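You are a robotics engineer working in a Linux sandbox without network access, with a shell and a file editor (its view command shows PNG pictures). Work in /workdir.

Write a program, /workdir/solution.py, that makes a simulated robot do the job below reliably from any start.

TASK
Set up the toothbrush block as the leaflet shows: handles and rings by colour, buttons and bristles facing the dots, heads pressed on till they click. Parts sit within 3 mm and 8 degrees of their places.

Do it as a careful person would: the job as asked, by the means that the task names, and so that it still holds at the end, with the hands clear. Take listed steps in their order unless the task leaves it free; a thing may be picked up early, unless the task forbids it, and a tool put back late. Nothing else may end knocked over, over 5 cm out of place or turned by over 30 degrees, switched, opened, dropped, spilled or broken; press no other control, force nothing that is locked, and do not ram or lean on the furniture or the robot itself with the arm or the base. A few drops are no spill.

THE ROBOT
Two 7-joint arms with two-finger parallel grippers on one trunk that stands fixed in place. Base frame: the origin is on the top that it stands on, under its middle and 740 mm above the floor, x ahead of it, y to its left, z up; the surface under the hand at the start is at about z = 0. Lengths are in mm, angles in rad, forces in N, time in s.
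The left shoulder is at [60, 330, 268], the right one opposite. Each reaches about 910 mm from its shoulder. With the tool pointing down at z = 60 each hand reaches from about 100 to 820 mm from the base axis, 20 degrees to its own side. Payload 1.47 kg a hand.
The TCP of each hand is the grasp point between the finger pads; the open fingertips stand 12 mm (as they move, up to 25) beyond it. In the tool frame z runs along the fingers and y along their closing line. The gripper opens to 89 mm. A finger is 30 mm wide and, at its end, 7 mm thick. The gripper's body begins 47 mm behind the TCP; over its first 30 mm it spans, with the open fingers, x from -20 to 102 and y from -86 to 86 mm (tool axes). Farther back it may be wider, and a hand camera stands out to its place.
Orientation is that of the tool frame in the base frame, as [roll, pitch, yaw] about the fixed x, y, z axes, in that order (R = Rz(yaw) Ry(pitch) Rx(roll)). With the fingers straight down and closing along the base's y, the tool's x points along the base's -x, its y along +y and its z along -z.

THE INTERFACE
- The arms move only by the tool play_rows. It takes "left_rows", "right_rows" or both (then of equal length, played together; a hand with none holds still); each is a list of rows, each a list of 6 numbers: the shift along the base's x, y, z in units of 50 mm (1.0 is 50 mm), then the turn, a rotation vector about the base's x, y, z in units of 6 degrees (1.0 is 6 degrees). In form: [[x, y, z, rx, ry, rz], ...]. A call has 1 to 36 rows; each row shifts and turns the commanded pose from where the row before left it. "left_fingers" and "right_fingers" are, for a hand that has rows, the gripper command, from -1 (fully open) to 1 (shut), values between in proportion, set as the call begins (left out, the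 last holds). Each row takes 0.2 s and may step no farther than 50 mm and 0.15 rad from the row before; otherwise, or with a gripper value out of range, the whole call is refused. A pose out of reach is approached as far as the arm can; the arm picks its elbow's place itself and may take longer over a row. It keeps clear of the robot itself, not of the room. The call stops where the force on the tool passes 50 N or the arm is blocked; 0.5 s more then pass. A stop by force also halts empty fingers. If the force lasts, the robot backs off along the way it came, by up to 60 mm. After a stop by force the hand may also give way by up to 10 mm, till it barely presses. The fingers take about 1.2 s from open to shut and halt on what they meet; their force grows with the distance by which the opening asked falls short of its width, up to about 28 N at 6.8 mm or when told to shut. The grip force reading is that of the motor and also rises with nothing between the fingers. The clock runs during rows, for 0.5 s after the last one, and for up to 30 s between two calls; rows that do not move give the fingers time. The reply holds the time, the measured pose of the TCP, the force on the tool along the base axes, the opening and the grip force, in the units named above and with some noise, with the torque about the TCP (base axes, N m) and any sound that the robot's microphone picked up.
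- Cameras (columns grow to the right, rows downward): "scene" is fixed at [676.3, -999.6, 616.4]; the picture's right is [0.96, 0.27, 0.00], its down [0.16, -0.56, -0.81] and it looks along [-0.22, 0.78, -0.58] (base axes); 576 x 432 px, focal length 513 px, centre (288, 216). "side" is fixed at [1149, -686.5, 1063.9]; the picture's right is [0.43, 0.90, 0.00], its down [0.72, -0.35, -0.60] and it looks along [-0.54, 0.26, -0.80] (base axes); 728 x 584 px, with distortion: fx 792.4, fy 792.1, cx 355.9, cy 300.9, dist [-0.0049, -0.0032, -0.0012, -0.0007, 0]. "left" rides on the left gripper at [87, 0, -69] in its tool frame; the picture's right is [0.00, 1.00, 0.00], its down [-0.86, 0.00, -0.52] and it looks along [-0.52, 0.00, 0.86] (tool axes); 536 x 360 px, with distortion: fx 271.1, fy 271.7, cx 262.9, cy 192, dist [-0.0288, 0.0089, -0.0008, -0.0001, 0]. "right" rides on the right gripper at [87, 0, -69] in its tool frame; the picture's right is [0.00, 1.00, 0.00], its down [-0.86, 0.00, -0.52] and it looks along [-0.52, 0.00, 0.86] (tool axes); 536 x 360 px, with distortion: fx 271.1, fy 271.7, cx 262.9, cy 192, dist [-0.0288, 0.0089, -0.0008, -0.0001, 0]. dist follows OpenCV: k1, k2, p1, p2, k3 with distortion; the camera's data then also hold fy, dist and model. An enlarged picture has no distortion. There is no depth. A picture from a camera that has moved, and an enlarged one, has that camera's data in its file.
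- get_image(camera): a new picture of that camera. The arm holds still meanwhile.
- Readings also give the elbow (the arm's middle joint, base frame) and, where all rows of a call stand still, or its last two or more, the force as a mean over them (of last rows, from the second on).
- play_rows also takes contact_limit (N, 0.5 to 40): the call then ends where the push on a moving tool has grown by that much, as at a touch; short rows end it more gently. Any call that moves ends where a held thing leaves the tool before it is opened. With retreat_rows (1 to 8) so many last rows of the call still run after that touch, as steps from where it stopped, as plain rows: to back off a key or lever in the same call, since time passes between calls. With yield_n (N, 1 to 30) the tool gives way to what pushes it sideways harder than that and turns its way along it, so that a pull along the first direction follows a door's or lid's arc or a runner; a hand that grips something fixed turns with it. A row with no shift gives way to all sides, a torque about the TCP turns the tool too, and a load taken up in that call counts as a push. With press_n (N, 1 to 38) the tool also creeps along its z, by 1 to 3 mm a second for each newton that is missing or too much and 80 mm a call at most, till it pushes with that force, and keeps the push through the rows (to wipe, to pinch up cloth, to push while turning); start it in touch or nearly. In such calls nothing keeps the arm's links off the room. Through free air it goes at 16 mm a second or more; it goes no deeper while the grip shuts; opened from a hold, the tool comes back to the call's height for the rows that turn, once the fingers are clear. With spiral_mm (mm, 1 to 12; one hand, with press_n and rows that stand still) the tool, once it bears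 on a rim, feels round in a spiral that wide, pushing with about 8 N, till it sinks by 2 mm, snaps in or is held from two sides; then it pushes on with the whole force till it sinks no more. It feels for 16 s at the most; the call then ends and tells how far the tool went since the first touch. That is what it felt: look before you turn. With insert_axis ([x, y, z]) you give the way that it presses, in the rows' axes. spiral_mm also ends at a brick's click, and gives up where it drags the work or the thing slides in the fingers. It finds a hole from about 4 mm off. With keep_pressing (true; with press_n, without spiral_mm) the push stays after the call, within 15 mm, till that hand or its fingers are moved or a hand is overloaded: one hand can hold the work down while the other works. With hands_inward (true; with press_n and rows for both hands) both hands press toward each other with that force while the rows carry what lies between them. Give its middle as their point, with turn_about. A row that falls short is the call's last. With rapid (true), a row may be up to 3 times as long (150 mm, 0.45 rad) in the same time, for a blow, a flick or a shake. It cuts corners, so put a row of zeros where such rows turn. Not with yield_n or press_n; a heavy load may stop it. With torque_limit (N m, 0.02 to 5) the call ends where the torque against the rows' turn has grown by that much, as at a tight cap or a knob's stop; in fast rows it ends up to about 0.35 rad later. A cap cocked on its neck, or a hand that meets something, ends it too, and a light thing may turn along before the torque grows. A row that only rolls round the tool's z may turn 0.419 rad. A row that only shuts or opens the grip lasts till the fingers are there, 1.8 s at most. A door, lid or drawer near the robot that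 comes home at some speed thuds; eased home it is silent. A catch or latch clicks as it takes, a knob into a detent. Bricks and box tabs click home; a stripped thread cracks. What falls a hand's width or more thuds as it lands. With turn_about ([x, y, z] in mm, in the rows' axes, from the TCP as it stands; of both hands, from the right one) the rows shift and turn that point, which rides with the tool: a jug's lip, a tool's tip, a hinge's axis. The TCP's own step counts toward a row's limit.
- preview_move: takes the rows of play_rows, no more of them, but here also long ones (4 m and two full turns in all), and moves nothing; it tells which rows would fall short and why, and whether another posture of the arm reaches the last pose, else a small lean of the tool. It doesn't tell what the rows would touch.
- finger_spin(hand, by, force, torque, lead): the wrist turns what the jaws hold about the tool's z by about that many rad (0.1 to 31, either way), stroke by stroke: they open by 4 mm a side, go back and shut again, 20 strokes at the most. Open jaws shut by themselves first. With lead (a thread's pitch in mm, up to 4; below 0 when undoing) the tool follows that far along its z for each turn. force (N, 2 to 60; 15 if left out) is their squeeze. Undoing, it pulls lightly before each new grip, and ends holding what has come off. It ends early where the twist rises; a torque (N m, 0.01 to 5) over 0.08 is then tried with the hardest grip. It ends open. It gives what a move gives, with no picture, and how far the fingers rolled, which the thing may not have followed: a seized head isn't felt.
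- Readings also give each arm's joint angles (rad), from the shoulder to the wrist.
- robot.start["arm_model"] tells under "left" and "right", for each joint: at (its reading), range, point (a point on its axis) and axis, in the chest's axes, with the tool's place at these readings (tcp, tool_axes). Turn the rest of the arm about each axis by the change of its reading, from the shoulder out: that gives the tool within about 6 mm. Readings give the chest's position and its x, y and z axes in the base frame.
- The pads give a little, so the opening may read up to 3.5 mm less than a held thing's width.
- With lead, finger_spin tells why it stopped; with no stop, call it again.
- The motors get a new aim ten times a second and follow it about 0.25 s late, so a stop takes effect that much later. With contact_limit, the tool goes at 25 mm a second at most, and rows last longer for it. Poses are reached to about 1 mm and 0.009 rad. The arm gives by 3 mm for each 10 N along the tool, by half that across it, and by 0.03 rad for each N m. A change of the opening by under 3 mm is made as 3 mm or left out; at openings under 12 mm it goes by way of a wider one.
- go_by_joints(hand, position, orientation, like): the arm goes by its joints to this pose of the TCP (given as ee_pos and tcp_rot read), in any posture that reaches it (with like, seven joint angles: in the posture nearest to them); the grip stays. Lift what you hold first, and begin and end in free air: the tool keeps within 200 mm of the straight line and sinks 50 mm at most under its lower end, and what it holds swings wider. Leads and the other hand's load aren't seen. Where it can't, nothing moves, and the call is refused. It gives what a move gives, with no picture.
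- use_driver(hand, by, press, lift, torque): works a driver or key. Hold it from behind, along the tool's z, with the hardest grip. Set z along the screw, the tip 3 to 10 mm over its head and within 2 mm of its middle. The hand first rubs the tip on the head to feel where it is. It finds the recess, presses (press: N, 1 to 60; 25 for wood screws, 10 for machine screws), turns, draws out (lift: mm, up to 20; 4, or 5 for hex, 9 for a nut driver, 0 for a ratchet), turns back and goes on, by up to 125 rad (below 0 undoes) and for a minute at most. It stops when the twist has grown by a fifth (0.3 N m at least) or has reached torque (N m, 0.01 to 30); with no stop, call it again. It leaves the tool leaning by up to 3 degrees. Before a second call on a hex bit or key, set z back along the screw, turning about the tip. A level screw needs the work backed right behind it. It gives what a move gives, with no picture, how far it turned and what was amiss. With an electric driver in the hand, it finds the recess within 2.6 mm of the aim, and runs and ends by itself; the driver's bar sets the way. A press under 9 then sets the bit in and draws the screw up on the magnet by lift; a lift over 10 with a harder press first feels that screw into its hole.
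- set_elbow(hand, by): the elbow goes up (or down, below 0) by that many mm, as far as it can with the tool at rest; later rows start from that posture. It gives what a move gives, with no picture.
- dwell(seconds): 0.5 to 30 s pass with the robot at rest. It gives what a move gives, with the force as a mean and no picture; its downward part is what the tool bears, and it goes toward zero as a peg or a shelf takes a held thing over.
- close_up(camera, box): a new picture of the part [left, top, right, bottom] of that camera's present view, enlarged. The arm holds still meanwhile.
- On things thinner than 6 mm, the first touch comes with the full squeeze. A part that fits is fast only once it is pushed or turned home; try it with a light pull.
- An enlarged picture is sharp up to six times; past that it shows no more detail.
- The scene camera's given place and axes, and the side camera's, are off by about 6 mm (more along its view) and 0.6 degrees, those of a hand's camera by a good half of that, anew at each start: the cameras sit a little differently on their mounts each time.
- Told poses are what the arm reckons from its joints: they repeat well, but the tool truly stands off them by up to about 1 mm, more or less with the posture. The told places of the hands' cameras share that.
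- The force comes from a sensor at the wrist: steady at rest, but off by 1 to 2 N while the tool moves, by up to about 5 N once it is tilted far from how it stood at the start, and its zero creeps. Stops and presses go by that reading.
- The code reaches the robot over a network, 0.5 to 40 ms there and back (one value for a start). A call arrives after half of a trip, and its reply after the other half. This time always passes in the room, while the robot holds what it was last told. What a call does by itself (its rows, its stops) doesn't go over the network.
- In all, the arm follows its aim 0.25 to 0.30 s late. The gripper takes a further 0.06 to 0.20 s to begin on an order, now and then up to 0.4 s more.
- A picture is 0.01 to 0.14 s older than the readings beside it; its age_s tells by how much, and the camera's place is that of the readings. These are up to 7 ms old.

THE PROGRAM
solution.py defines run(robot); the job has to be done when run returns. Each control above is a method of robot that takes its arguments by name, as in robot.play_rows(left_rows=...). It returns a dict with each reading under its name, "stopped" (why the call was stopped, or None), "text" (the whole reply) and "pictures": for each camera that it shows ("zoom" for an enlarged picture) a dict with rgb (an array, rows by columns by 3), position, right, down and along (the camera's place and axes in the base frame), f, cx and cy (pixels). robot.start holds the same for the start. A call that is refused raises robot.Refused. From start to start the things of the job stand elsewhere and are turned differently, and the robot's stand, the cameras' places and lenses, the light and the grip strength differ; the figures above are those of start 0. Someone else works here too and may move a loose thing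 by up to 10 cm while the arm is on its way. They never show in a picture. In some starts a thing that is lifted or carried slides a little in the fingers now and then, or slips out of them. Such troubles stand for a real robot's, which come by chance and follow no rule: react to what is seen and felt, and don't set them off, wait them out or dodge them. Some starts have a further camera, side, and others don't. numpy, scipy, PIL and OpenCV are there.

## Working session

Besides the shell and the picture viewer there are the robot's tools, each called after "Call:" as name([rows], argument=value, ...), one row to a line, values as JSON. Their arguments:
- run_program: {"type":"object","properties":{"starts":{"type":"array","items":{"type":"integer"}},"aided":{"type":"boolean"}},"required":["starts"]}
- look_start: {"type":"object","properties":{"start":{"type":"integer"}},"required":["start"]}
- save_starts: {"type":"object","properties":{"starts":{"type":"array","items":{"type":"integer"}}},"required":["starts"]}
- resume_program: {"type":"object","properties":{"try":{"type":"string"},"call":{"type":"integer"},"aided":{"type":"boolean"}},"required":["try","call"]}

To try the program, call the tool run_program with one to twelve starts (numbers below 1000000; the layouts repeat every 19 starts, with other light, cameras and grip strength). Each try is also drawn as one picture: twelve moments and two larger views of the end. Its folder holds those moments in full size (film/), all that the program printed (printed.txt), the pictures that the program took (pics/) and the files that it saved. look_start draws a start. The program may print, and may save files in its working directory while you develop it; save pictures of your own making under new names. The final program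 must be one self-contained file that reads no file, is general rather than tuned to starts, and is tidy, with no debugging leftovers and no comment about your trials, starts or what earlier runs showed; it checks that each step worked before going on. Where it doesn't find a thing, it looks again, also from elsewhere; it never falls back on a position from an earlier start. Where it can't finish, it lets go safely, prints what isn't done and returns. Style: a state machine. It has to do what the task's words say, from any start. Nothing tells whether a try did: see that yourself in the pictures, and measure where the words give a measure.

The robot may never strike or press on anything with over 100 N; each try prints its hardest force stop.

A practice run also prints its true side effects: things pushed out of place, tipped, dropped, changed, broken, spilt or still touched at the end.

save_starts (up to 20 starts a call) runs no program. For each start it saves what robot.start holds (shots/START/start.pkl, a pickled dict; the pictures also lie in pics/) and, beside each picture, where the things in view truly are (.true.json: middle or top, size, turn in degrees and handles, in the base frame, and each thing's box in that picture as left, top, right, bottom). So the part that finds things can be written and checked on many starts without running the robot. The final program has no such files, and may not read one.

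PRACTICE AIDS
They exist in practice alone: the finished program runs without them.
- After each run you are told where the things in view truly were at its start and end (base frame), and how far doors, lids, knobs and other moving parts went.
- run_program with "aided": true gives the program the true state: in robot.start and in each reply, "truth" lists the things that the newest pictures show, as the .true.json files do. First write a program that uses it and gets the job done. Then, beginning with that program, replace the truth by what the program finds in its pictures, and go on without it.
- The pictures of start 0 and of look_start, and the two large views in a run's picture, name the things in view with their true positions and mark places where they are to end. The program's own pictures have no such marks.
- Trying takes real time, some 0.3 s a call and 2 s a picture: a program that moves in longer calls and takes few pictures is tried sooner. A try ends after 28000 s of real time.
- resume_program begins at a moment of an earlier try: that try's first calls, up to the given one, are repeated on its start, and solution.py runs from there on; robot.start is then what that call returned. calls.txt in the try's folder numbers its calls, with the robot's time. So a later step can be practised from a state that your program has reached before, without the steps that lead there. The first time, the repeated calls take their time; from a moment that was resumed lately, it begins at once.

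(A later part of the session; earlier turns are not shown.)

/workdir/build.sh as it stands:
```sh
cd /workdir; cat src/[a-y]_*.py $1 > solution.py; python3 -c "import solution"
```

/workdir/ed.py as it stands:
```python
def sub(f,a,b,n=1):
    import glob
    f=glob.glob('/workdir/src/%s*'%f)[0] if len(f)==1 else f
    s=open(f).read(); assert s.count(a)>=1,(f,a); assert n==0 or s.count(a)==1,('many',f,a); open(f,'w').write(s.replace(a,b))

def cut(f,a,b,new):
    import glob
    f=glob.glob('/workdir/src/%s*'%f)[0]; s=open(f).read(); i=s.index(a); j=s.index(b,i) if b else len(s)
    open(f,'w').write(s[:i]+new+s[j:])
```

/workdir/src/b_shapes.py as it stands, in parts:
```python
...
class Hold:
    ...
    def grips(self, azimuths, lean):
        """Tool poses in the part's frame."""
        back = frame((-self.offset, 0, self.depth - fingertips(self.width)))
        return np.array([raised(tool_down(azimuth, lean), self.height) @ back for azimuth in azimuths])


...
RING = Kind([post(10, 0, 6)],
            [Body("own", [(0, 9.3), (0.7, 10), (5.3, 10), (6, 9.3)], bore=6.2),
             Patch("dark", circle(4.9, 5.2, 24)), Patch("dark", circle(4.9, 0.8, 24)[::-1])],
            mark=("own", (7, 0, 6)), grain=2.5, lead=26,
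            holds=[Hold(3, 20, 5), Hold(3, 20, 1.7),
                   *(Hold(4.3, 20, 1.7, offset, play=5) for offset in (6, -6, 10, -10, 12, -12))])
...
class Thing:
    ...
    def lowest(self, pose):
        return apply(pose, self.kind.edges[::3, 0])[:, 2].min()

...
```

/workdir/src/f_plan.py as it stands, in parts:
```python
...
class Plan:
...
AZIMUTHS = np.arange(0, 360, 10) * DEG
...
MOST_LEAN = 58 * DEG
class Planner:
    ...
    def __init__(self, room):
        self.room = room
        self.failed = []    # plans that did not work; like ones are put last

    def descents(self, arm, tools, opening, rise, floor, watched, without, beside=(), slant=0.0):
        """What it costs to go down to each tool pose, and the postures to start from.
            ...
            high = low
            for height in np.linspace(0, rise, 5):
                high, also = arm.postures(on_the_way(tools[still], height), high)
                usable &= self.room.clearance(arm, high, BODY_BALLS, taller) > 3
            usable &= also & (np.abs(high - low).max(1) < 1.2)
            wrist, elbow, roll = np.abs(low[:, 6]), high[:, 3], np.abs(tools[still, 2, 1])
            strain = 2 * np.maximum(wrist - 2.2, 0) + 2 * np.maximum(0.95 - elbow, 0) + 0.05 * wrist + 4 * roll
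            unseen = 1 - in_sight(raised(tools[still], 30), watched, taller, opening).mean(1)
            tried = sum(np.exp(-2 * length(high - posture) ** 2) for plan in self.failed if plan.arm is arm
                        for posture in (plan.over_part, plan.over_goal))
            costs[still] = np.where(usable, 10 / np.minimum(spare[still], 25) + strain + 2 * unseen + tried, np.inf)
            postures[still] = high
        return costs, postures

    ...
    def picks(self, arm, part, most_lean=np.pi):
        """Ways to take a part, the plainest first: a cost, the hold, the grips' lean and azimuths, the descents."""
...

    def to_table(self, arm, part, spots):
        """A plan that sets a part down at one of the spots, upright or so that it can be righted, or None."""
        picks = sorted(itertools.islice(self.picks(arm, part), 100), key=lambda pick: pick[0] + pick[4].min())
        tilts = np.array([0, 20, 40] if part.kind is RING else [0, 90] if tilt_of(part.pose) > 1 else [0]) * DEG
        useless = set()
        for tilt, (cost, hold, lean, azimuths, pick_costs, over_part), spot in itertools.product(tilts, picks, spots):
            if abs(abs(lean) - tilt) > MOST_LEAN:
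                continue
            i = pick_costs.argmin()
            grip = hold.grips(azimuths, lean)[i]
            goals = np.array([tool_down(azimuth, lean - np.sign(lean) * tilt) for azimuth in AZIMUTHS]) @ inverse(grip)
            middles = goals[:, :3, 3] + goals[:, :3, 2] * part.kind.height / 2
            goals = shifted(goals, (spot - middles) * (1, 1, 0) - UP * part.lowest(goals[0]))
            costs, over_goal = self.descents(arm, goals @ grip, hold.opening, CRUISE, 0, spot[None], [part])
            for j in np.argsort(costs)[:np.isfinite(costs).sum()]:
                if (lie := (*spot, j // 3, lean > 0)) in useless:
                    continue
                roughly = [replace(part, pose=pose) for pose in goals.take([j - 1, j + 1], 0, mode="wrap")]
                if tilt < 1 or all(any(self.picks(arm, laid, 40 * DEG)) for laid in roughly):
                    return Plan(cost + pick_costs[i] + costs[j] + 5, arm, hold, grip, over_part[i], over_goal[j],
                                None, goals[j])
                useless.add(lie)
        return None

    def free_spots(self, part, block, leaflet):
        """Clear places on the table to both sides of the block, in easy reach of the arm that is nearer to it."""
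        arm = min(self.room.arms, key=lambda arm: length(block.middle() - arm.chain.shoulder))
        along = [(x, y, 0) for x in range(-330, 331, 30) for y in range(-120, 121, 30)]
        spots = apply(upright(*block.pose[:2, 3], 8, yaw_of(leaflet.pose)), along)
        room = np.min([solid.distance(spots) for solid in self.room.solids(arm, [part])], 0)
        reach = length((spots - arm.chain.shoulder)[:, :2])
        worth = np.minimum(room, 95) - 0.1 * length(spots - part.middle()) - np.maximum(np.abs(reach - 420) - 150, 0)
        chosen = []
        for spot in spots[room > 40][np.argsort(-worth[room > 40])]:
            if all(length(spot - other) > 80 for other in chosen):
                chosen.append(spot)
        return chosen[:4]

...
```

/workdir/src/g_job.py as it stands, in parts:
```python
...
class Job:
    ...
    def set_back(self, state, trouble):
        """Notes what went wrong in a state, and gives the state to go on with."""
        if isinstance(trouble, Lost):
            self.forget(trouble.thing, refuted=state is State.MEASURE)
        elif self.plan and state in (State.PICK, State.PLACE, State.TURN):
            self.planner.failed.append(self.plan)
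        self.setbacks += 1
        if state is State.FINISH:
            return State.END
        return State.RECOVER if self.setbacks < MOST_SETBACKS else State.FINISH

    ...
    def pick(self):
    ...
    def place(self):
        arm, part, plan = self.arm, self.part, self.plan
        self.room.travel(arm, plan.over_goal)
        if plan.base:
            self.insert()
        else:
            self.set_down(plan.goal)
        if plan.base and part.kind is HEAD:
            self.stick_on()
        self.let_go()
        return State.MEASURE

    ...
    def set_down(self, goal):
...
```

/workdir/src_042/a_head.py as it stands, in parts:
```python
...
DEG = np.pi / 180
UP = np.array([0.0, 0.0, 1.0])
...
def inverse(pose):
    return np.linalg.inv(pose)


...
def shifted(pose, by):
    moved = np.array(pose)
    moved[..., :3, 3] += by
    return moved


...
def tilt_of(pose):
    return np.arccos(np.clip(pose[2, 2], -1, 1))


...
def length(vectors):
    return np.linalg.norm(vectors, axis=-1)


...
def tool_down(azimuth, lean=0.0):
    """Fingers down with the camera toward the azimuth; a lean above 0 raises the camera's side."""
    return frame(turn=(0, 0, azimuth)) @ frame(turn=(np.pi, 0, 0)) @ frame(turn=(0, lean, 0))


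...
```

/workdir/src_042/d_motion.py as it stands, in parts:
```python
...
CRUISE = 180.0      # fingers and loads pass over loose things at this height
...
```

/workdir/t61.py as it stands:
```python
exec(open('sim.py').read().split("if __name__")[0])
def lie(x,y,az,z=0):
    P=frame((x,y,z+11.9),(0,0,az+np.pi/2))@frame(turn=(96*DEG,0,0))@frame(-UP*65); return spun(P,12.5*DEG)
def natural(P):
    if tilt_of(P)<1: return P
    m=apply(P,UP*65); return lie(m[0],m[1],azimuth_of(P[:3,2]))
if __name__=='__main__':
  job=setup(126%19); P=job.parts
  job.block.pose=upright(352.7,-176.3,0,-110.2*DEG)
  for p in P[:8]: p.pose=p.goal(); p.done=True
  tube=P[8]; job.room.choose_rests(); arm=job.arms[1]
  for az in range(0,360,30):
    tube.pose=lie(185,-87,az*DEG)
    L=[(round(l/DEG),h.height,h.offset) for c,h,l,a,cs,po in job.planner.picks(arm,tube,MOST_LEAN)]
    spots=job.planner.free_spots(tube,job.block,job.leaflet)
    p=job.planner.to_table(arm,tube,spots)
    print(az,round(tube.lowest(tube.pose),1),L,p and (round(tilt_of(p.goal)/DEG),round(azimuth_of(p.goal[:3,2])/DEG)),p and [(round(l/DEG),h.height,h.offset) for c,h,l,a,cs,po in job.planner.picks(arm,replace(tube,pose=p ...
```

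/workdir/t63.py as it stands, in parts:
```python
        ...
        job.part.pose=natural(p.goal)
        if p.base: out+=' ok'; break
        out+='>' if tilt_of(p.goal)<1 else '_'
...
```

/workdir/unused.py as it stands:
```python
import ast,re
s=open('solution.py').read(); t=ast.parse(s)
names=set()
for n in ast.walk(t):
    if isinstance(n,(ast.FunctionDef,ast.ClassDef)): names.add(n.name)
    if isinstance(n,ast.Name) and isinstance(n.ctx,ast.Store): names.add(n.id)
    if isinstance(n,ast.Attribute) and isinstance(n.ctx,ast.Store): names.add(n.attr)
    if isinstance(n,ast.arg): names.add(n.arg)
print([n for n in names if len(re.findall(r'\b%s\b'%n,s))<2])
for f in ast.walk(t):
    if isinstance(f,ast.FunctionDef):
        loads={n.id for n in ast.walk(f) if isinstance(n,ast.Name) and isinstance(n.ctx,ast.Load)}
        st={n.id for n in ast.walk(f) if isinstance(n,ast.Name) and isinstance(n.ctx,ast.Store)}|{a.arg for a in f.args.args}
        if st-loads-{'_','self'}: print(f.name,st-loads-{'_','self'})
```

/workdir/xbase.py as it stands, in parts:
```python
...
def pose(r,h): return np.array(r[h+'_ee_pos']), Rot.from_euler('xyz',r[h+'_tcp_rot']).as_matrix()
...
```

```bash
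cd /workdir && cat > e.py <<'E'
from ed import *
sub('f',"""        tilts = np.array([0, 20, 40] if part.kind is RING else [0, 90] if tilt_of(part.pose) > 1 else [0]) * DEG
""","""        flat = tilt_of(part.pose) if abs(part.pose[2, 2]) < 0.14 else np.pi / 2
        tilts = [0, 20 * DEG, 40 * DEG] if part.kind is RING else [0, flat] if tilt_of(part.pose) > 1 else [0]
""")
sub('f',"self.failed = []    # plans that did not work; like ones are put last","self.tried = []     # plans that did not get the part into its seat; like ones are put last")
sub('f',"""            tried = sum(np.exp(-2 * length(high - posture) ** 2) for plan in self.failed if""","""            tried = sum(np.exp(-2 * length(high - posture) ** 2) for plan in self.tried if""")
sub('g',"planner.failed","planner.tried",0)
sub('g',"""            self.set_down(plan.goal)
""","""            self.set_down(plan.goal)
            self.planner.tried.append(plan)
""")
E
python3 e.py
(OMP_NUM_THREADS=1 timeout 570 python3 t63.py 0 > s1.txt 2>&1 & OMP_NUM_THREADS=1 timeout 570 python3 t63.py 1 > s2.txt 2>&1; wait; cat s1.txt s2.txt | tr '\n' ';')
```

```text
0 [ 505. -228.] DRAG 1s;0 [ 517. -147.] DRAG 11s;2 [391. -92.] DRAG 41s;2 [231. -85.] r62/51/9.9 ok 1s;4 [253. 399.] l62/51/9.7 ok 25s;4 [399. 301.] l62/51/9.7 ok 21s;6 [ 445. -160.] DRAG 17s;6 [224. -97.] DRAG 12s;8 [ 310. -102.] r62/41/13.3 ok 1s;8 [ 215. -162.] DRAG 42s;10 [ 472. -212.] r62/51/10.2 ok 30s;10 [ 413. -106.] DRAG 66s;12 [ 259. -123.] DRAG 60s;12 [102. -94.] DRAG 20s;14 [ 145. -169.] DRAG 16s;14 [  51. -136.] DRAG 6s;16 [ 318. -119.] DRAG 12s;16 [416. -62.] DRAG 25s;18 [239. -87.] r62/51/9.5 ok 1s;18 [167. -39.] r62/51/9.4 ok 1s;1 [227. 228.] DRAG 31s;1 [204. 339.] DRAG 16s;3 [265. 380.] DRAG 27s;3 [239. 376.] DRAG 14s;5 [ 332. -140.] DRAG 33s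;5 [ 307. -115.] r62/51/9.6 ok 28s;7 [389. 487.] l62/51/12.8 ok 10s;7 [304. 490.] l62/51/13.3 ok 10s;9 [645. 303.] DRAG 31s;9 [570. 209.] DRAG 33s;11 [133. -68.] DRAG 29s;11 [157.  40.] DRAG 33s;13 [170. 137.] l62/51/11.4 ok 31s;13 [164. -47.] DRAG 70s;15 [551. 354.] DRAG 33s;15 [684. 363.] DRAG 40s;17 [ 191. -149.] r62/51/9.7 ok 6s;17 [ 61. -62.] DRAG 13s;
```

```bash
cd /workdir && python3 -c "
from ed import *
sub('f','self.picks(arm, laid, 40 * DEG)','self.picks(arm, laid, MOST_LEAN - 5 * DEG)')"
(OMP_NUM_THREADS=1 timeout 570 python3 t63.py 0 > s1.txt 2>&1 & OMP_NUM_THREADS=1 timeout 570 python3 t63.py 1 > s2.txt 2>&1; wait; cat s1.txt s2.txt | tr '\n' ';')
```

```text
0 [ 505. -228.] DRAG 0s;0 [ 517. -147.] l38/84/14.6_r62/51/9.2 ok 14s;2 [391. -92.] r62/96/13.4_r62/51/9.2 ok 10s;2 [231. -85.] r62/51/9.9 ok 1s;4 [253. 399.] l62/51/9.7 ok 43s;4 [399. 301.] l62/51/9.7 ok 28s;6 [ 445. -160.] r15/84/14.6_r62/51/10.1 ok 9s;6 [224. -97.] r15/96/17.0_r62/84/12.3_r62/84/12.3_r62/84/12.3_r62/84/12.3_r62/84/12.3_ 70s;8 [ 310. -102.] r62/41/13.3 ok 1s;8 [ 215. -162.] r62/96/13.2_l62/84/12.2_r62/61/12.0_r62/41/13.3 ok 27s;10 [ 472. -212.] r62/51/10.2 ok 12s;10 [ 413. -106.] r62/84/12.5_r62/51/9.5 ok 13s;12 [ 259. -123.] r62/84/12.3_r62/51/9.5 ok 22s;12 [102. -94.] r62/96/14.1_r62/51/10.4 ok 14s;14 [ 145. -169.] r62/72/13.2_r62/61/12.0_r62/61/12.0_r62/61/12.0_r62/61/12.0_r62/61/12.0_ 37s;14 [  51. -136.] r62/84/13.9_r62/51/9.6 ok 8s;16 [ 318. -119.] r15/96/16.7_r62/51/9.4 ok 11s;16 [416. -62.] r62/84/12.9_r62/61/12.0_r62/61/12.0_r62/61/12.0_r62/61/12.0_r62/61/12.0_ 69s;18 [239. -87.] r62/51/9.5 ok 1s;18 [167. -39.] r62/51/9.4 ok 1s;1 [227. 228.] l62/61/12.1_l62/61/12.0_l62/61/12.0_l62/61/12.0_l62/61/12.0_l62/61/12.0_ 147s;1 [204. 339.] l15/108/15.4_l62/51/9.5 ok 23s;3 [265. 380.]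 l15/72/14.0_l62/61/12.0_l62/61/12.0_l62/61/12.0_l62/61/12.0_l62/61/12.0_ 96s;3 [239. 376.] l62/72/12.2_l62/61/12.0_l62/61/12.0_l62/61/12.0_l62/61/12.0_l62/61/12.0_ 89s;5 [ 332. -140.] r62/84/12.2_r62/84/13.2_r62/84/12.2_r62/51/9.7 ok 40s;5 [ 307. -115.] r62/51/9.6 ok 8s;7 [389. 487.] l62/51/12.8 ok 9s;7 [304. 490.] l62/51/13.3 ok 9s;9 [645. 303.] l62/84/12.5_l62/84/12.2_l62/51/8.6 ok 40s;9 [570. 209.] l62/84/12.2_l62/61/12.1_l62/61/12.0_l62/51/8.8 ok 60s;
```

```bash
cd /workdir && cat > e.py <<'E'
from ed import *
cut('f','    def to_table(','    def free_spots(','''    def to_table(self, arm, part, spots, upright_only=False):
        """A plan that sets a part down at one of the spots, upright or so that it can be righted, or None."""
        tilts = [0, 20 * DEG, 40 * DEG] if part.kind is RING else [0]
        if part.kind is not RING and tilt_of(part.pose) > 1 and not upright_only:
            tilts.append(tilt_of(part.pose) if abs(part.pose[2, 2]) < 0.14 else np.pi / 2)
        picks = itertools.islice(self.picks(arm, part, MOST_LEAN + tilts[-1]), 100)
        picks, useless = sorted(picks, key=lambda pick: pick[0] + pick[4].min()), set()
        for tilt, (cost, hold, lean, azimuths, pick_costs, over_part), spot in itertools.product(tilts, picks, spots):
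            if abs(abs(lean) - tilt) > MOST_LEAN:
                continue
            i = pick_costs.argmin()
            grip = hold.grips(azimuths, lean)[i]
            goals = np.array([tool_down(azimuth, lean - np.sign(lean) * tilt) for azimuth in AZIMUTHS]) @ inverse(grip)
            middles = goals[:, :3, 3] + goals[:, :3, 2] * part.kind.height / 2
            goals = shifted(goals, (spot - middles) * (1, 1, 0) - UP * part.lowest(goals[0]))
            costs, over_goal = self.descents(arm, goals @ grip, hold.opening, CRUISE, 0, spot[None], [part])
            for j in np.argsort(costs)[:np.isfinite(costs).sum()]:
                if (lie := (*spot, j // 3, lean > 0)) in useless:
                    continue
                if tilt < 1 or all(self.can_right(arm, part, goals[k % len(goals)], spots) for k in (j - 1, j + 1, j)):
                    return Plan(cost + pick_costs[i] + costs[j] + 5, arm, hold, grip, over_part[i], over_goal[j],
                                None, goals[j])
                useless.add(lie)
        return None

    def can_right(self, arm, part, pose, spots):
        """Whether a part could be stood up if it lay in that pose."""
        pose, part.pose = part.pose, pose
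        plan, part.pose = self.to_table(arm, part, spots, upright_only=True), pose
        return plan is not None

''')
E
python3 e.py; sed -i "s/        if p.base: out+=' ok'; break/        job.planner.tried.append(p)\n&/" t63.py
(OMP_NUM_THREADS=1 timeout 570 python3 t63.py 0 > s1.txt 2>&1 & OMP_NUM_THREADS=1 timeout 570 python3 t63.py 1 > s2.txt 2>&1; wait; cat s1.txt s2.txt | tr '\n' ';')
```

```text
0 [ 505. -228.] DRAG 1s;0 [ 517. -147.] l38/84/14.6_r62/51/9.2 ok 17s;2 [391. -92.] r62/96/13.4_r62/51/9.2 ok 15s;2 [231. -85.] r62/51/9.9 ok 1s;4 [253. 399.] l62/51/9.7 ok 40s;4 [399. 301.] l62/51/9.7 ok 39s;6 [ 445. -160.] r15/84/14.6_r62/51/10.1 ok 12s;6 [224. -97.] r15/96/18.6_r62/61/12.8_l62/51/9.4 ok 36s;8 [ 310. -102.] r62/41/13.3 ok 0s;8 [ 215. -162.] r62/96/13.2_r62/51/16.3 ok 15s;10 [ 472. -212.] r62/51/10.2 ok 14s;10 [ 413. -106.] r62/84/12.5_r62/51/9.7 ok 27s;12 [ 259. -123.] r62/84/12.3_r62/51/9.6 ok 28s;12 [102. -94.] r62/96/14.2_r62/51/9.5 ok 19s;14 [ 145. -169.] r62/72/13.2_r62/61/14.0_r62/51/9.9 ok 19s;14 [  51. -136.] r62/84/13.9_r62/51/9.6 ok 11s;16 [ 318. -119.] r15/96/16.7_r62/51/9.4 ok 15s;16 [416. -62.] r62/84/12.9_r62/61/12.6_r62/51/9.7 ok 30s;18 [239. -87.] r62/51/9.5 ok 1s;18 [167. -39.] r62/51/9.4 ok 1s;1 [227. 228.] l62/61/12.1_l62/84/13.3_l62/51/9.5 ok 74s;1 [204. 339.] l15/108/15.4_l62/51/9.5 ok 29s;3 [265. 380.] l15/72/14.0_l62/61/12.7_l62/51/9.5 ok 42s;3 [239. 376.] l62/72/12.2_l62/61/12.9_l62/51/9.5 ok 37s;5 [ 332. -140.] r62/84/12.2_r62/51/9.5 ok 19s;5 [ 307. -115.] r62/51/9.6 ok 9s;7 [389. 487.] l62/51/12.8 ok 9s;7 [304. 490.] l62/51/13.3 ok 9s;9 [645. 303.] l62/84/12.2_l62/51/8.8 ok 27s;9 [570. 209.] l62/84/12.2_l62/51/8.9 ok 55s;11 [133. -68.] r62/96/14.1_l62/84/12.7_r62/51/12.9 ok 27s;11 [157.  40.] r62/84/13.6_r62/51/12.8 ok 19s;13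 [170. 137.] r62/61/12.1_r62/51/10.0 ok 9s;13 [164. -47.] r62/84/13.4_r62/51/9.9 ok 17s;15 [551. 354.] l62/61/12.0_l62/84/12.5_l62/51/13.5 ok 45s;15 [684. 363.] l62/84/12.2_l62/51/12.3 ok 28s;17 [ 191. -149.] r62/51/9.7 ok 5s;17 [ 61. -62.] r15/108/17.4_r62/51/9.5 ok 13s;
```

```bash
cd /workdir && sh build.sh && python3 unused.py; awk 'length>120' solution.py; sh build.sh x_dev.py
```

```text
['__post_init__']
likely_attitudes {'row'}
```

Call:
run_program(starts=[130,131,132,133,134,135,136,137,138,139,140,141])

```text
start 130: the program ran to its end; ended at 1245 s after 578 calls; force stops 0; side effects: none; picture: runs/043_start130/film.png
truly, at the start (base frame, mm): toothbrush block middle [428.0, -243.0, 15.0], turned -47.0 degrees; teal toothbrush handle middle [229.0, -249.0, 79.0], turned -48.0 degrees; teal marker ring middle [480.0, -523.0, 3.0], turned -93.0 degrees; brush cover middle [271.0, -345.0, 18.0], turned -2.0 degrees; pink toothbrush handle middle [142.0, -156.0, 79.0], turned -49.0 degrees; pink marker ring middle [710.0, -592.0, 3.0], turned 67.0 degrees; brush cover middle [520.0, -218.0, 18.0], turned -56.0 degrees; rinsing beaker middle [646.0, -432.0, 43.0], turned 24.0 degrees; mint toothpaste tube middle [248.0, -41.0, 65.0], turned -173.0 degrees; brush head middle [505.0, -421.0, 44.0], turned -75.0 degrees; brush head middle [541.0, -457.0, 44.0], turned -10.0 degrees; leaflet middle [670.0, -97.0, 133.0], turned -55.0 degrees
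truly, at the end (base frame, mm): toothbrush block middle [428.0, -243.0, 15.0], turned -47.0 degrees; teal toothbrush handle middle [362.0, -172.0, 86.0], turned -48.0 degrees; teal marker ring middle [362.0, -171.0, 142.0], turned 37.0 degrees; brush cover middle [271.0, -345.0, 18.0], turned -2.0 degrees; pink toothbrush handle middle [404.0, -217.0, 86.0], turned -47.0 degrees; pink marker ring middle [404.0, -217.0, 142.0], turned -121.0 degrees; brush cover middle [520.0, -218.0, 18.0], turned -56.0 degrees; rinsing beaker middle [646.0, -432.0, 43.0], turned 24.0 degrees; mint toothpaste tube middle [248.0, -41.0, 65.0], turned -173.0 degrees; brush head middle [472.0, -391.0, 13.0], turned -107.0 degrees; brush head middle [361.0, -172.0, 179.0], turned -48.0 degrees; leaflet middle [670.0, -97.0, 133.0], turned -55.0 degrees

start 131: the program ran to its end; ended at 1081 s after 615 calls; force stops 0; side effects: none; picture: runs/043_start131/film.png
truly, at the start (base frame, mm): toothbrush block middle [328.0, -269.0, 15.0], turned 29.0 degrees; teal toothbrush handle middle [142.0, -245.0, 79.0], turned -51.0 degrees; teal marker ring middle [446.0, -533.0, 3.0], turned 9.0 degrees; brush cover middle [397.0, -453.0, 18.0], turned -9.0 degrees; pink toothbrush handle middle [174.0, -91.0, 79.0], turned -74.0 degrees; pink marker ring middle [671.0, -509.0, 3.0], turned 47.0 degrees; brush cover middle [647.0, -243.0, 18.0], turned 27.0 degrees; rinsing beaker middle [738.0, -397.0, 43.0], turned -173.0 degrees; mint toothpaste tube middle [92.0, 71.0, 65.0], turned -126.0 degrees; brush head middle [470.0, -456.0, 44.0], turned -75.0 degrees; brush head middle [506.0, -492.0, 44.0], turned -10.0 degrees; leaflet middle [507.0, -23.0,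 133.0], turned -36.0 degrees
truly, at the end (base frame, mm): toothbrush block middle [328.0, -269.0, 15.0], turned 29.0 degrees; teal toothbrush handle middle [243.0, -318.0, 86.0], turned 32.0 degrees; teal marker ring middle [243.0, -318.0, 142.0], turned 131.0 degrees; brush cover middle [243.0, -317.0, 199.0], turned 3.0 degrees; pink toothbrush handle middle [297.0, -287.0, 86.0], turned 30.0 degrees; pink marker ring middle [297.0, -287.0, 142.0], turned -171.0 degrees; brush cover middle [296.0, -287.0, 198.0], turned 94.0 degrees; rinsing beaker middle [406.0, -226.0, 50.0], turned -24.0 degrees; mint toothpaste tube middle [346.0, -259.0, 72.0], turned -151.0 degrees; brush head middle [297.0, -288.0, 179.0], turned 29.0 degrees; brush head middle [243.0, -318.0, 179.0], turned 32.0 degrees; leaflet middle [507.0, -23.0, 133.0], turned -36.0 degrees

start 132: the program ran to its end; ended at 975 s after 575 calls; force stops 0; side effects: none; picture: runs/043_start132/film.png
truly, at the start (base frame, mm): toothbrush block middle [290.0, -219.0, 15.0], turned 4.0 degrees; teal toothbrush handle middle [259.0, 21.0, 79.0], turned -6.0 degrees; teal marker ring middle [556.0, -318.0, 3.0], turned -80.0 degrees; brush cover middle [424.0, -503.0, 18.0], turned 169.0 degrees; pink toothbrush handle middle [87.0, -134.0, 79.0], turned -46.0 degrees; pink marker ring middle [655.0, -511.0, 3.0], turned -124.0 degrees; brush cover middle [689.0, -318.0, 18.0], turned 107.0 degrees; rinsing beaker middle [486.0, -609.0, 43.0], turned -170.0 degrees; mint toothpaste tube middle [126.0, 23.0, 65.0], turned 143.0 degrees; brush head middle [434.0, -350.0, 44.0], turned -75.0 degrees; brush head middle [470.0, -386.0, 44.0], turned -10.0 degrees; leaflet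 middle [552.0, -84.0, 133.0], turned -44.0 degrees
truly, at the end (base frame, mm): toothbrush block middle [290.0, -219.0, 15.0], turned 4.0 degrees; teal toothbrush handle middle [192.0, -226.0, 86.0], turned 4.0 degrees; teal marker ring middle [192.0, -226.0, 142.0], turned 83.0 degrees; brush cover middle [192.0, -226.0, 198.0], turned -132.0 degrees; pink toothbrush handle middle [253.0, -222.0, 86.0], turned 5.0 degrees; pink marker ring middle [254.0, -222.0, 142.0], turned -71.0 degrees; brush cover middle [253.0, -221.0, 198.0], turned 170.0 degrees; rinsing beaker middle [377.0, -212.0, 50.0], turned -136.0 degrees; mint toothpaste tube middle [312.0, -217.0, 72.0], turned 5.0 degrees; brush head middle [253.0, -223.0, 179.0], turned 4.0 degrees; brush head middle [192.0, -227.0, 179.0], turned 5.0 degrees; leaflet middle [552.0, -84.0, 133.0], turned -44.0 degrees

start 133: the program ran to its end; ended at 898 s after 499 calls; force stops 0; side effects: none; picture: runs/043_start133/film.png
truly, at the start (base frame, mm): toothbrush block middle [425.0, -259.0, 15.0], turned -46.0 degrees; teal toothbrush handle middle [275.0, -232.0, 79.0], turned -19.0 degrees; teal marker ring middle [673.0, -488.0, 3.0], turned -168.0 degrees; brush cover middle [617.0, -299.0, 18.0], turned -72.0 degrees; pink toothbrush handle middle [178.0, -194.0, 79.0], turned -92.0 degrees; pink marker ring middle [703.0, -529.0, 3.0], turned 134.0 degrees; brush cover middle [749.0, -458.0, 18.0], turned 25.0 degrees; rinsing beaker middle [318.0, -379.0, 43.0], turned -4.0 degrees; mint toothpaste tube middle [442.0, -113.0, 65.0], turned -166.0 degrees; brush head middle [505.0, -421.0, 44.0], turned -75.0 degrees; brush head middle [541.0, -457.0, 44.0],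 turned -10.0 degrees; leaflet middle [599.0, -25.0, 133.0], turned -46.0 degrees
truly, at the end (base frame, mm): toothbrush block middle [425.0, -259.0, 15.0], turned -46.0 degrees; teal toothbrush handle middle [357.0, -188.0, 86.0], turned -45.0 degrees; teal marker ring middle [358.0, -189.0, 142.0], turned -103.0 degrees; brush cover middle [357.0, -189.0, 198.0], turned -84.0 degrees; pink toothbrush handle middle [400.0, -233.0, 86.0], turned -46.0 degrees; pink marker ring middle [401.0, -233.0, 142.0], turned 170.0 degrees; brush cover middle [401.0, -232.0, 198.0], turned 10.0 degrees; rinsing beaker middle [487.0, -323.0, 50.0], turned -41.0 degrees; mint toothpaste tube middle [441.0, -274.0, 72.0], turned 134.0 degrees; brush head middle [400.0, -233.0, 179.0], turned -45.0 degrees; brush head middle [357.0, -189.0, 179.0], turned -45.0 degrees; leaflet middle [599.0, -25.0, 133.0], turned -46.0 degrees

start 134: the program ran to its end; ended at 1336 s after 750 calls; force stops 0; side effects: none; picture: runs/043_start134/film.png
truly, at the start (base frame, mm): toothbrush block middle [262.0, 82.0, 15.0], turned -129.0 degrees; teal toothbrush handle middle [165.0, 242.0, 79.0], turned -33.0 degrees; teal marker ring middle [83.0, -179.0, 3.0], turned -155.0 degrees; brush cover middle [390.0, -181.0, 18.0], turned -14.0 degrees; pink toothbrush handle middle [308.0, 378.0, 79.0], turned -91.0 degrees; pink marker ring middle [143.0, -188.0, 3.0], turned 36.0 degrees; brush cover middle [243.0, -425.0, 18.0], turned -105.0 degrees; rinsing beaker middle [310.0, -330.0, 43.0], turned -100.0 degrees; mint toothpaste tube middle [259.0, 316.0, 65.0], turned 90.0 degrees; brush head middle [209.0, -155.0, 44.0], turned -120.0 degrees; brush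 head middle [209.0, -206.0, 44.0], turned -55.0 degrees; leaflet middle [558.0, 59.0, 133.0], turned -92.0 degrees
truly, at the end (base frame, mm): toothbrush block middle [262.0, 82.0, 15.0], turned -129.0 degrees; teal toothbrush handle middle [324.0, 159.0, 86.0], turned -130.0 degrees; teal marker ring middle [324.0, 159.0, 142.0], turned -131.0 degrees; brush cover middle [324.0, 158.0, 199.0], turned -6.0 degrees; pink toothbrush handle middle [285.0, 110.0, 86.0], turned -130.0 degrees; pink marker ring middle [285.0, 110.0, 142.0], turned -22.0 degrees; brush cover middle [284.0, 111.0, 198.0], turned 5.0 degrees; rinsing beaker middle [206.0, 15.0, 50.0], turned 89.0 degrees; mint toothpaste tube middle [248.0, 65.0, 72.0], turned 52.0 degrees; brush head middle [284.0, 111.0, 179.0], turned -129.0 degrees; brush head middle [323.0, 159.0, 179.0], turned -130.0 degrees; leaflet middle [558.0, 59.0, 133.0], turned -92.0 degrees

start 135: the program ran to its end; ended at 903 s after 497 calls; force stops 0; side effects: none; picture: runs/043_start135/film.png
truly, at the start (base frame, mm): toothbrush block middle [343.0, -192.0, 15.0], turned -180.0 degrees; teal toothbrush handle middle [98.0, -128.0, 79.0], turned -3.0 degrees; teal marker ring middle [533.0, -468.0, 13.0], turned 27.0 degrees; brush cover middle [570.0, -228.0, 18.0], turned 7.0 degrees; pink toothbrush handle middle [109.0, 20.0, 79.0], turned -82.0 degrees; pink marker ring middle [564.0, -369.0, 3.0], turned -98.0 degrees; brush cover middle [477.0, -497.0, 18.0], turned -110.0 degrees; rinsing beaker middle [321.0, -454.0, 43.0], turned -107.0 degrees; mint toothpaste tube middle [188.0, -105.0, 65.0], turned 91.0 degrees; brush head middle [434.0, -350.0, 44.0], turned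 -75.0 degrees; brush head middle [470.0, -386.0, 44.0], turned -10.0 degrees; leaflet middle [577.0, 20.0, 133.0], turned -54.0 degrees
truly, at the end (base frame, mm): toothbrush block middle [343.0, -192.0, 15.0], turned -180.0 degrees; teal toothbrush handle middle [442.0, -192.0, 86.0], turned 180.0 degrees; teal marker ring middle [442.0, -192.0, 142.0], turned 177.0 degrees; brush cover middle [379.0, -192.0, 198.0], turned 29.0 degrees; pink toothbrush handle middle [379.0, -192.0, 86.0], turned -179.0 degrees; pink marker ring middle [379.0, -192.0, 142.0], turned -77.0 degrees; brush cover middle [442.0, -192.0, 198.0], turned -51.0 degrees; rinsing beaker middle [255.0, -193.0, 50.0], turned 83.0 degrees; mint toothpaste tube middle [321.0, -192.0, 72.0], turned -180.0 degrees; brush head middle [379.0, -191.0, 179.0], turned 180.0 degrees; brush head middle [442.0, -191.0, 179.0], turned 180.0 degrees; leaflet middle [577.0, 20.0, 133.0], turned -54.0 degrees

start 136: the program ran to its end; ended at 1284 s after 675 calls; force stops 0; side effects: none; picture: runs/043_start136/film.png
truly, at the start (base frame, mm): toothbrush block middle [319.0, 182.0, 15.0], turned -112.0 degrees; teal toothbrush handle middle [193.0, 241.0, 79.0], turned -64.0 degrees; teal marker ring middle [90.0, -165.0, 3.0], turned -118.0 degrees; brush cover middle [435.0, -113.0, 18.0], turned -118.0 degrees; pink toothbrush handle middle [227.0, 396.0, 79.0], turned -112.0 degrees; pink marker ring middle [100.0, -214.0, 3.0], turned 7.0 degrees; brush cover middle [321.0, -311.0, 18.0], turned 176.0 degrees; rinsing beaker middle [157.0, 43.0, 43.0], turned 35.0 degrees; mint toothpaste tube middle [241.0, 455.0, 65.0], turned -104.0 degrees; brush head middle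 [209.0, -55.0, 44.0], turned -120.0 degrees; brush head middle [209.0, -106.0, 44.0], turned -55.0 degrees; leaflet middle [554.0, 268.0, 133.0], turned -88.0 degrees
truly, at the end (base frame, mm): toothbrush block middle [319.0, 182.0, 15.0], turned -112.0 degrees; teal toothbrush handle middle [357.0, 273.0, 86.0], turned -115.0 degrees; teal marker ring middle [357.0, 273.0, 142.0], turned -173.0 degrees; brush cover middle [358.0, 273.0, 198.0], turned -40.0 degrees; pink toothbrush handle middle [333.0, 216.0, 86.0], turned -112.0 degrees; pink marker ring middle [333.0, 216.0, 142.0], turned -75.0 degrees; brush cover middle [333.0, 216.0, 198.0], turned -119.0 degrees; rinsing beaker middle [285.0, 102.0, 50.0], turned 2.0 degrees; mint toothpaste tube middle [311.0, 162.0, 72.0], turned 68.0 degrees; brush head middle [333.0, 216.0, 179.0], turned -112.0 degrees; brush head middle [357.0, 274.0, 179.0], turned -114.0 degrees; leaflet middle [554.0, 268.0, 133.0], turned -88.0 degrees

start 137: the program ran to its end; ended at 975 s after 552 calls; force stops 0; side effects: none; picture: runs/043_start137/film.png
truly, at the start (base frame, mm): toothbrush block middle [348.0, 162.0, 15.0], turned 167.0 degrees; teal toothbrush handle middle [421.0, 325.0, 79.0], turned -98.0 degrees; teal marker ring middle [70.0, 189.0, 3.0], turned 128.0 degrees; brush cover middle [184.0, -7.0, 18.0], turned -149.0 degrees; pink toothbrush handle middle [526.0, 268.0, 79.0], turned -159.0 degrees; pink marker ring middle [121.0, -45.0, 3.0], turned -65.0 degrees; brush cover middle [281.0, -11.0, 18.0], turned 94.0 degrees; rinsing beaker middle [108.0, -129.0, 43.0], turned 15.0 degrees; mint toothpaste tube middle [300.0, 428.0, 65.0], turned 30.0 degrees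; brush head middle [180.0, 96.0, 44.0], turned -165.0 degrees; brush head middle [144.0, 60.0, 44.0], turned -100.0 degrees; leaflet middle [555.0, -2.0, 133.0], turned -137.0 degrees
truly, at the end (base frame, mm): toothbrush block middle [348.0, 162.0, 15.0], turned 167.0 degrees; teal toothbrush handle middle [443.0, 141.0, 86.0], turned 167.0 degrees; teal marker ring middle [443.0, 141.0, 142.0], turned -177.0 degrees; brush cover middle [444.0, 142.0, 198.0], turned -101.0 degrees; pink toothbrush handle middle [383.0, 155.0, 86.0], turned 169.0 degrees; pink marker ring middle [384.0, 154.0, 142.0], turned -89.0 degrees; brush cover middle [383.0, 154.0, 198.0], turned 133.0 degrees; rinsing beaker middle [261.0, 182.0, 50.0], turned -95.0 degrees; mint toothpaste tube middle [326.0, 167.0, 72.0], turned 168.0 degrees; brush head middle [444.0, 142.0, 179.0], turned 166.0 degrees; brush head middle [384.0, 155.0, 179.0], turned 168.0 degrees; leaflet middle [555.0, -2.0, 133.0], turned -137.0 degrees

start 138: the program ran to its end; ended at 1042 s after 596 calls; force stops 0; side effects: none; picture: runs/043_start138/film.png
truly, at the start (base frame, mm): toothbrush block middle [301.0, -307.0, 15.0], turned 40.0 degrees; teal toothbrush handle middle [159.0, -174.0, 79.0], turned 15.0 degrees; teal marker ring middle [552.0, -552.0, 13.0], turned -130.0 degrees; brush cover middle [338.0, -413.0, 18.0], turned 97.0 degrees; pink toothbrush handle middle [95.0, -132.0, 79.0], turned -83.0 degrees; pink marker ring middle [412.0, -684.0, 3.0], turned 116.0 degrees; brush cover middle [698.0, -366.0, 18.0], turned 32.0 degrees; rinsing beaker middle [577.0, -690.0, 43.0], turned 63.0 degrees; mint toothpaste tube middle [261.0, -92.0, 65.0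], turned -59.0 degrees; brush head middle [470.0, -456.0, 44.0], turned -75.0 degrees; brush head middle [506.0, -492.0, 44.0], turned -10.0 degrees; leaflet middle [532.0, -91.0, 133.0], turned -62.0 degrees
truly, at the end (base frame, mm): toothbrush block middle [301.0, -307.0, 15.0], turned 40.0 degrees; teal toothbrush handle middle [225.0, -369.0, 86.0], turned 41.0 degrees; teal marker ring middle [225.0, -369.0, 142.0], turned -92.0 degrees; brush cover middle [225.0, -369.0, 198.0], turned 110.0 degrees; pink toothbrush handle middle [274.0, -330.0, 86.0], turned 40.0 degrees; pink marker ring middle [274.0, -330.0, 142.0], turned 162.0 degrees; brush cover middle [273.0, -330.0, 198.0], turned -11.0 degrees; rinsing beaker middle [369.0, -251.0, 50.0], turned 143.0 degrees; mint toothpaste tube middle [318.0, -292.0, 72.0], turned -141.0 degrees; brush head middle [274.0, -331.0, 179.0], turned 42.0 degrees; brush head middle [226.0, -370.0, 179.0], turned 41.0 degrees; leaflet middle [532.0, -91.0, 133.0], turned -62.0 degrees

start 139: the program ran to its end; ended at 909 s after 521 calls; force stops 0; side effects: none; picture: runs/043_start139/film.png
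truly, at the start (base frame, mm): toothbrush block middle [358.0, -178.0, 15.0], turned -51.0 degrees; teal toothbrush handle middle [134.0, -93.0, 79.0], turned -49.0 degrees; teal marker ring middle [397.0, -438.0, 3.0], turned 35.0 degrees; brush cover middle [640.0, -344.0, 18.0], turned 106.0 degrees; pink toothbrush handle middle [129.0, -184.0, 79.0], turned -67.0 degrees; pink marker ring middle [620.0, -433.0, 3.0], turned -25.0 degrees; brush cover middle [485.0, -172.0, 18.0], turned -156.0 degrees; rinsing beaker middle [552.0, -249.0, 43.0], turned -163.0 degrees; mint toothpaste tube middle [207.0, -41.0, 65.0], turned -68.0 degrees; brush head middle [470.0, -385.0, 44.0], turned -75.0 degrees; brush head middle [506.0, -421.0, 44.0], turned -10.0 degrees; leaflet middle [573.0, 19.0, 133.0], turned -34.0 degrees
truly, at the end (base frame, mm): toothbrush block middle [358.0, -178.0, 15.0], turned -51.0 degrees; teal toothbrush handle middle [296.0, -101.0, 86.0], turned -52.0 degrees; teal marker ring middle [297.0, -101.0, 142.0], turned 99.0 degrees; brush cover middle [335.0, -149.0, 198.0], turned 81.0 degrees; pink toothbrush handle middle [334.0, -149.0, 86.0], turned -51.0 degrees; pink marker ring middle [334.0, -149.0, 142.0], turned -17.0 degrees; brush cover middle [296.0, -101.0, 199.0], turned -154.0 degrees; rinsing beaker middle [413.0, -246.0, 50.0], turned 131.0 degrees; mint toothpaste tube middle [372.0, -195.0, 72.0], turned 129.0 degrees; brush head middle [334.0, -150.0, 179.0], turned -51.0 degrees; brush head middle [295.0, -102.0, 179.0], turned -50.0 degrees; leaflet middle [573.0, 19.0, 133.0], turned -34.0 degrees

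start 140: the program ran to its end; ended at 1296 s after 711 calls; force stops 0; side effects: none; picture: runs/043_start140/film.png
truly, at the start (base frame, mm): toothbrush block middle [306.0, 354.0, 15.0], turned 163.0 degrees; teal toothbrush handle middle [458.0, 477.0, 79.0], turned -99.0 degrees; teal marker ring middle [110.0, 61.0, 13.0], turned -131.0 degrees; brush cover middle [20.0, 189.0, 18.0], turned -1.0 degrees; pink toothbrush handle middle [500.0, 430.0, 79.0], turned -141.0 degrees; pink marker ring middle [42.0, 69.0, 9.0], turned -9.0 degrees; brush cover middle [314.0, -2.0, 18.0], turned 70.0 degrees; rinsing beaker middle [166.0, 241.0, 43.0], turned 147.0 degrees; mint toothpaste tube middle [360.0, 531.0, 65.0], turned 128.0 degrees; brush head middle [180.0, 167.0, 44.0], turned -165.0 degrees; brush head middle [144.0, 131.0, 44.0], turned -100.0 degrees; leaflet middle [594.0, 185.0, 133.0], turned -144.0 degrees
truly, at the end (base frame, mm): toothbrush block middle [306.0, 354.0, 15.0], turned 163.0 degrees; teal toothbrush handle middle [400.0, 325.0, 86.0], turned 164.0 degrees; teal marker ring middle [400.0, 326.0, 142.0], turned -97.0 degrees; brush cover middle [341.0, 344.0, 198.0], turned 120.0 degrees; pink toothbrush handle middle [341.0, 344.0, 86.0], turned 163.0 degrees; pink marker ring middle [341.0, 344.0, 142.0], turned 36.0 degrees; brush cover middle [400.0, 325.0, 198.0], turned 112.0 degrees; rinsing beaker middle [222.0, 379.0, 50.0], turned -58.0 degrees; mint toothpaste tube middle [286.0, 360.0, 72.0], turned -17.0 degrees; brush head middle [341.0, 345.0, 179.0], turned 163.0 degrees; brush head middle [400.0, 326.0, 179.0], turned 165.0 degrees; leaflet middle [594.0, 185.0, 133.0], turned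 -144.0 degrees

start 141: the program ran to its end; ended at 979 s after 559 calls; force stops 0; side effects: none; picture: runs/043_start141/film.png
truly, at the start (base frame, mm): toothbrush block middle [431.0, -253.0, 15.0], turned 144.0 degrees; teal toothbrush handle middle [207.0, -257.0, 79.0], turned -34.0 degrees; teal marker ring middle [751.0, -400.0, 3.0], turned -60.0 degrees; brush cover middle [331.0, -365.0, 18.0], turned -2.0 degrees; pink toothbrush handle middle [273.0, -148.0, 79.0], turned -39.0 degrees; pink marker ring middle [687.0, -497.0, 3.0], turned 152.0 degrees; brush cover middle [419.0, -558.0, 18.0], turned 140.0 degrees; rinsing beaker middle [379.0, -453.0, 43.0], turned -128.0 degrees; mint toothpaste tube middle [153.0, -81.0, 65.0], turned -74.0 degrees; brush head middle [505.0, -421.0, 44.0], turned -75.0 degrees; brush head middle [541.0, -457.0, 44.0], turned -10.0 degrees; leaflet middle [588.0, -40.0, 133.0], turned -51.0 degrees
truly, at the end (base frame, mm): toothbrush block middle [431.0, -253.0, 15.0], turned 144.0 degrees; teal toothbrush handle middle [511.0, -310.0, 86.0], turned 145.0 degrees; teal marker ring middle [511.0, -311.0, 142.0], turned -45.0 degrees; brush cover middle [460.0, -274.0, 198.0], turned 12.0 degrees; pink toothbrush handle middle [460.0, -274.0, 86.0], turned 143.0 degrees; pink marker ring middle [460.0, -275.0, 142.0], turned 156.0 degrees; brush cover middle [510.0, -310.0, 198.0], turned 157.0 degrees; rinsing beaker middle [360.0, -202.0, 50.0], turned 38.0 degrees; mint toothpaste tube middle [413.0, -240.0, 72.0], turned -35.0 degrees; brush head middle [461.0, -274.0, 179.0], turned 143.0 degrees; brush head middle [511.0, -310.0, 179.0], turned 144.0 degrees; leaflet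 middle [588.0, -40.0, 133.0], turned -51.0 degrees
```

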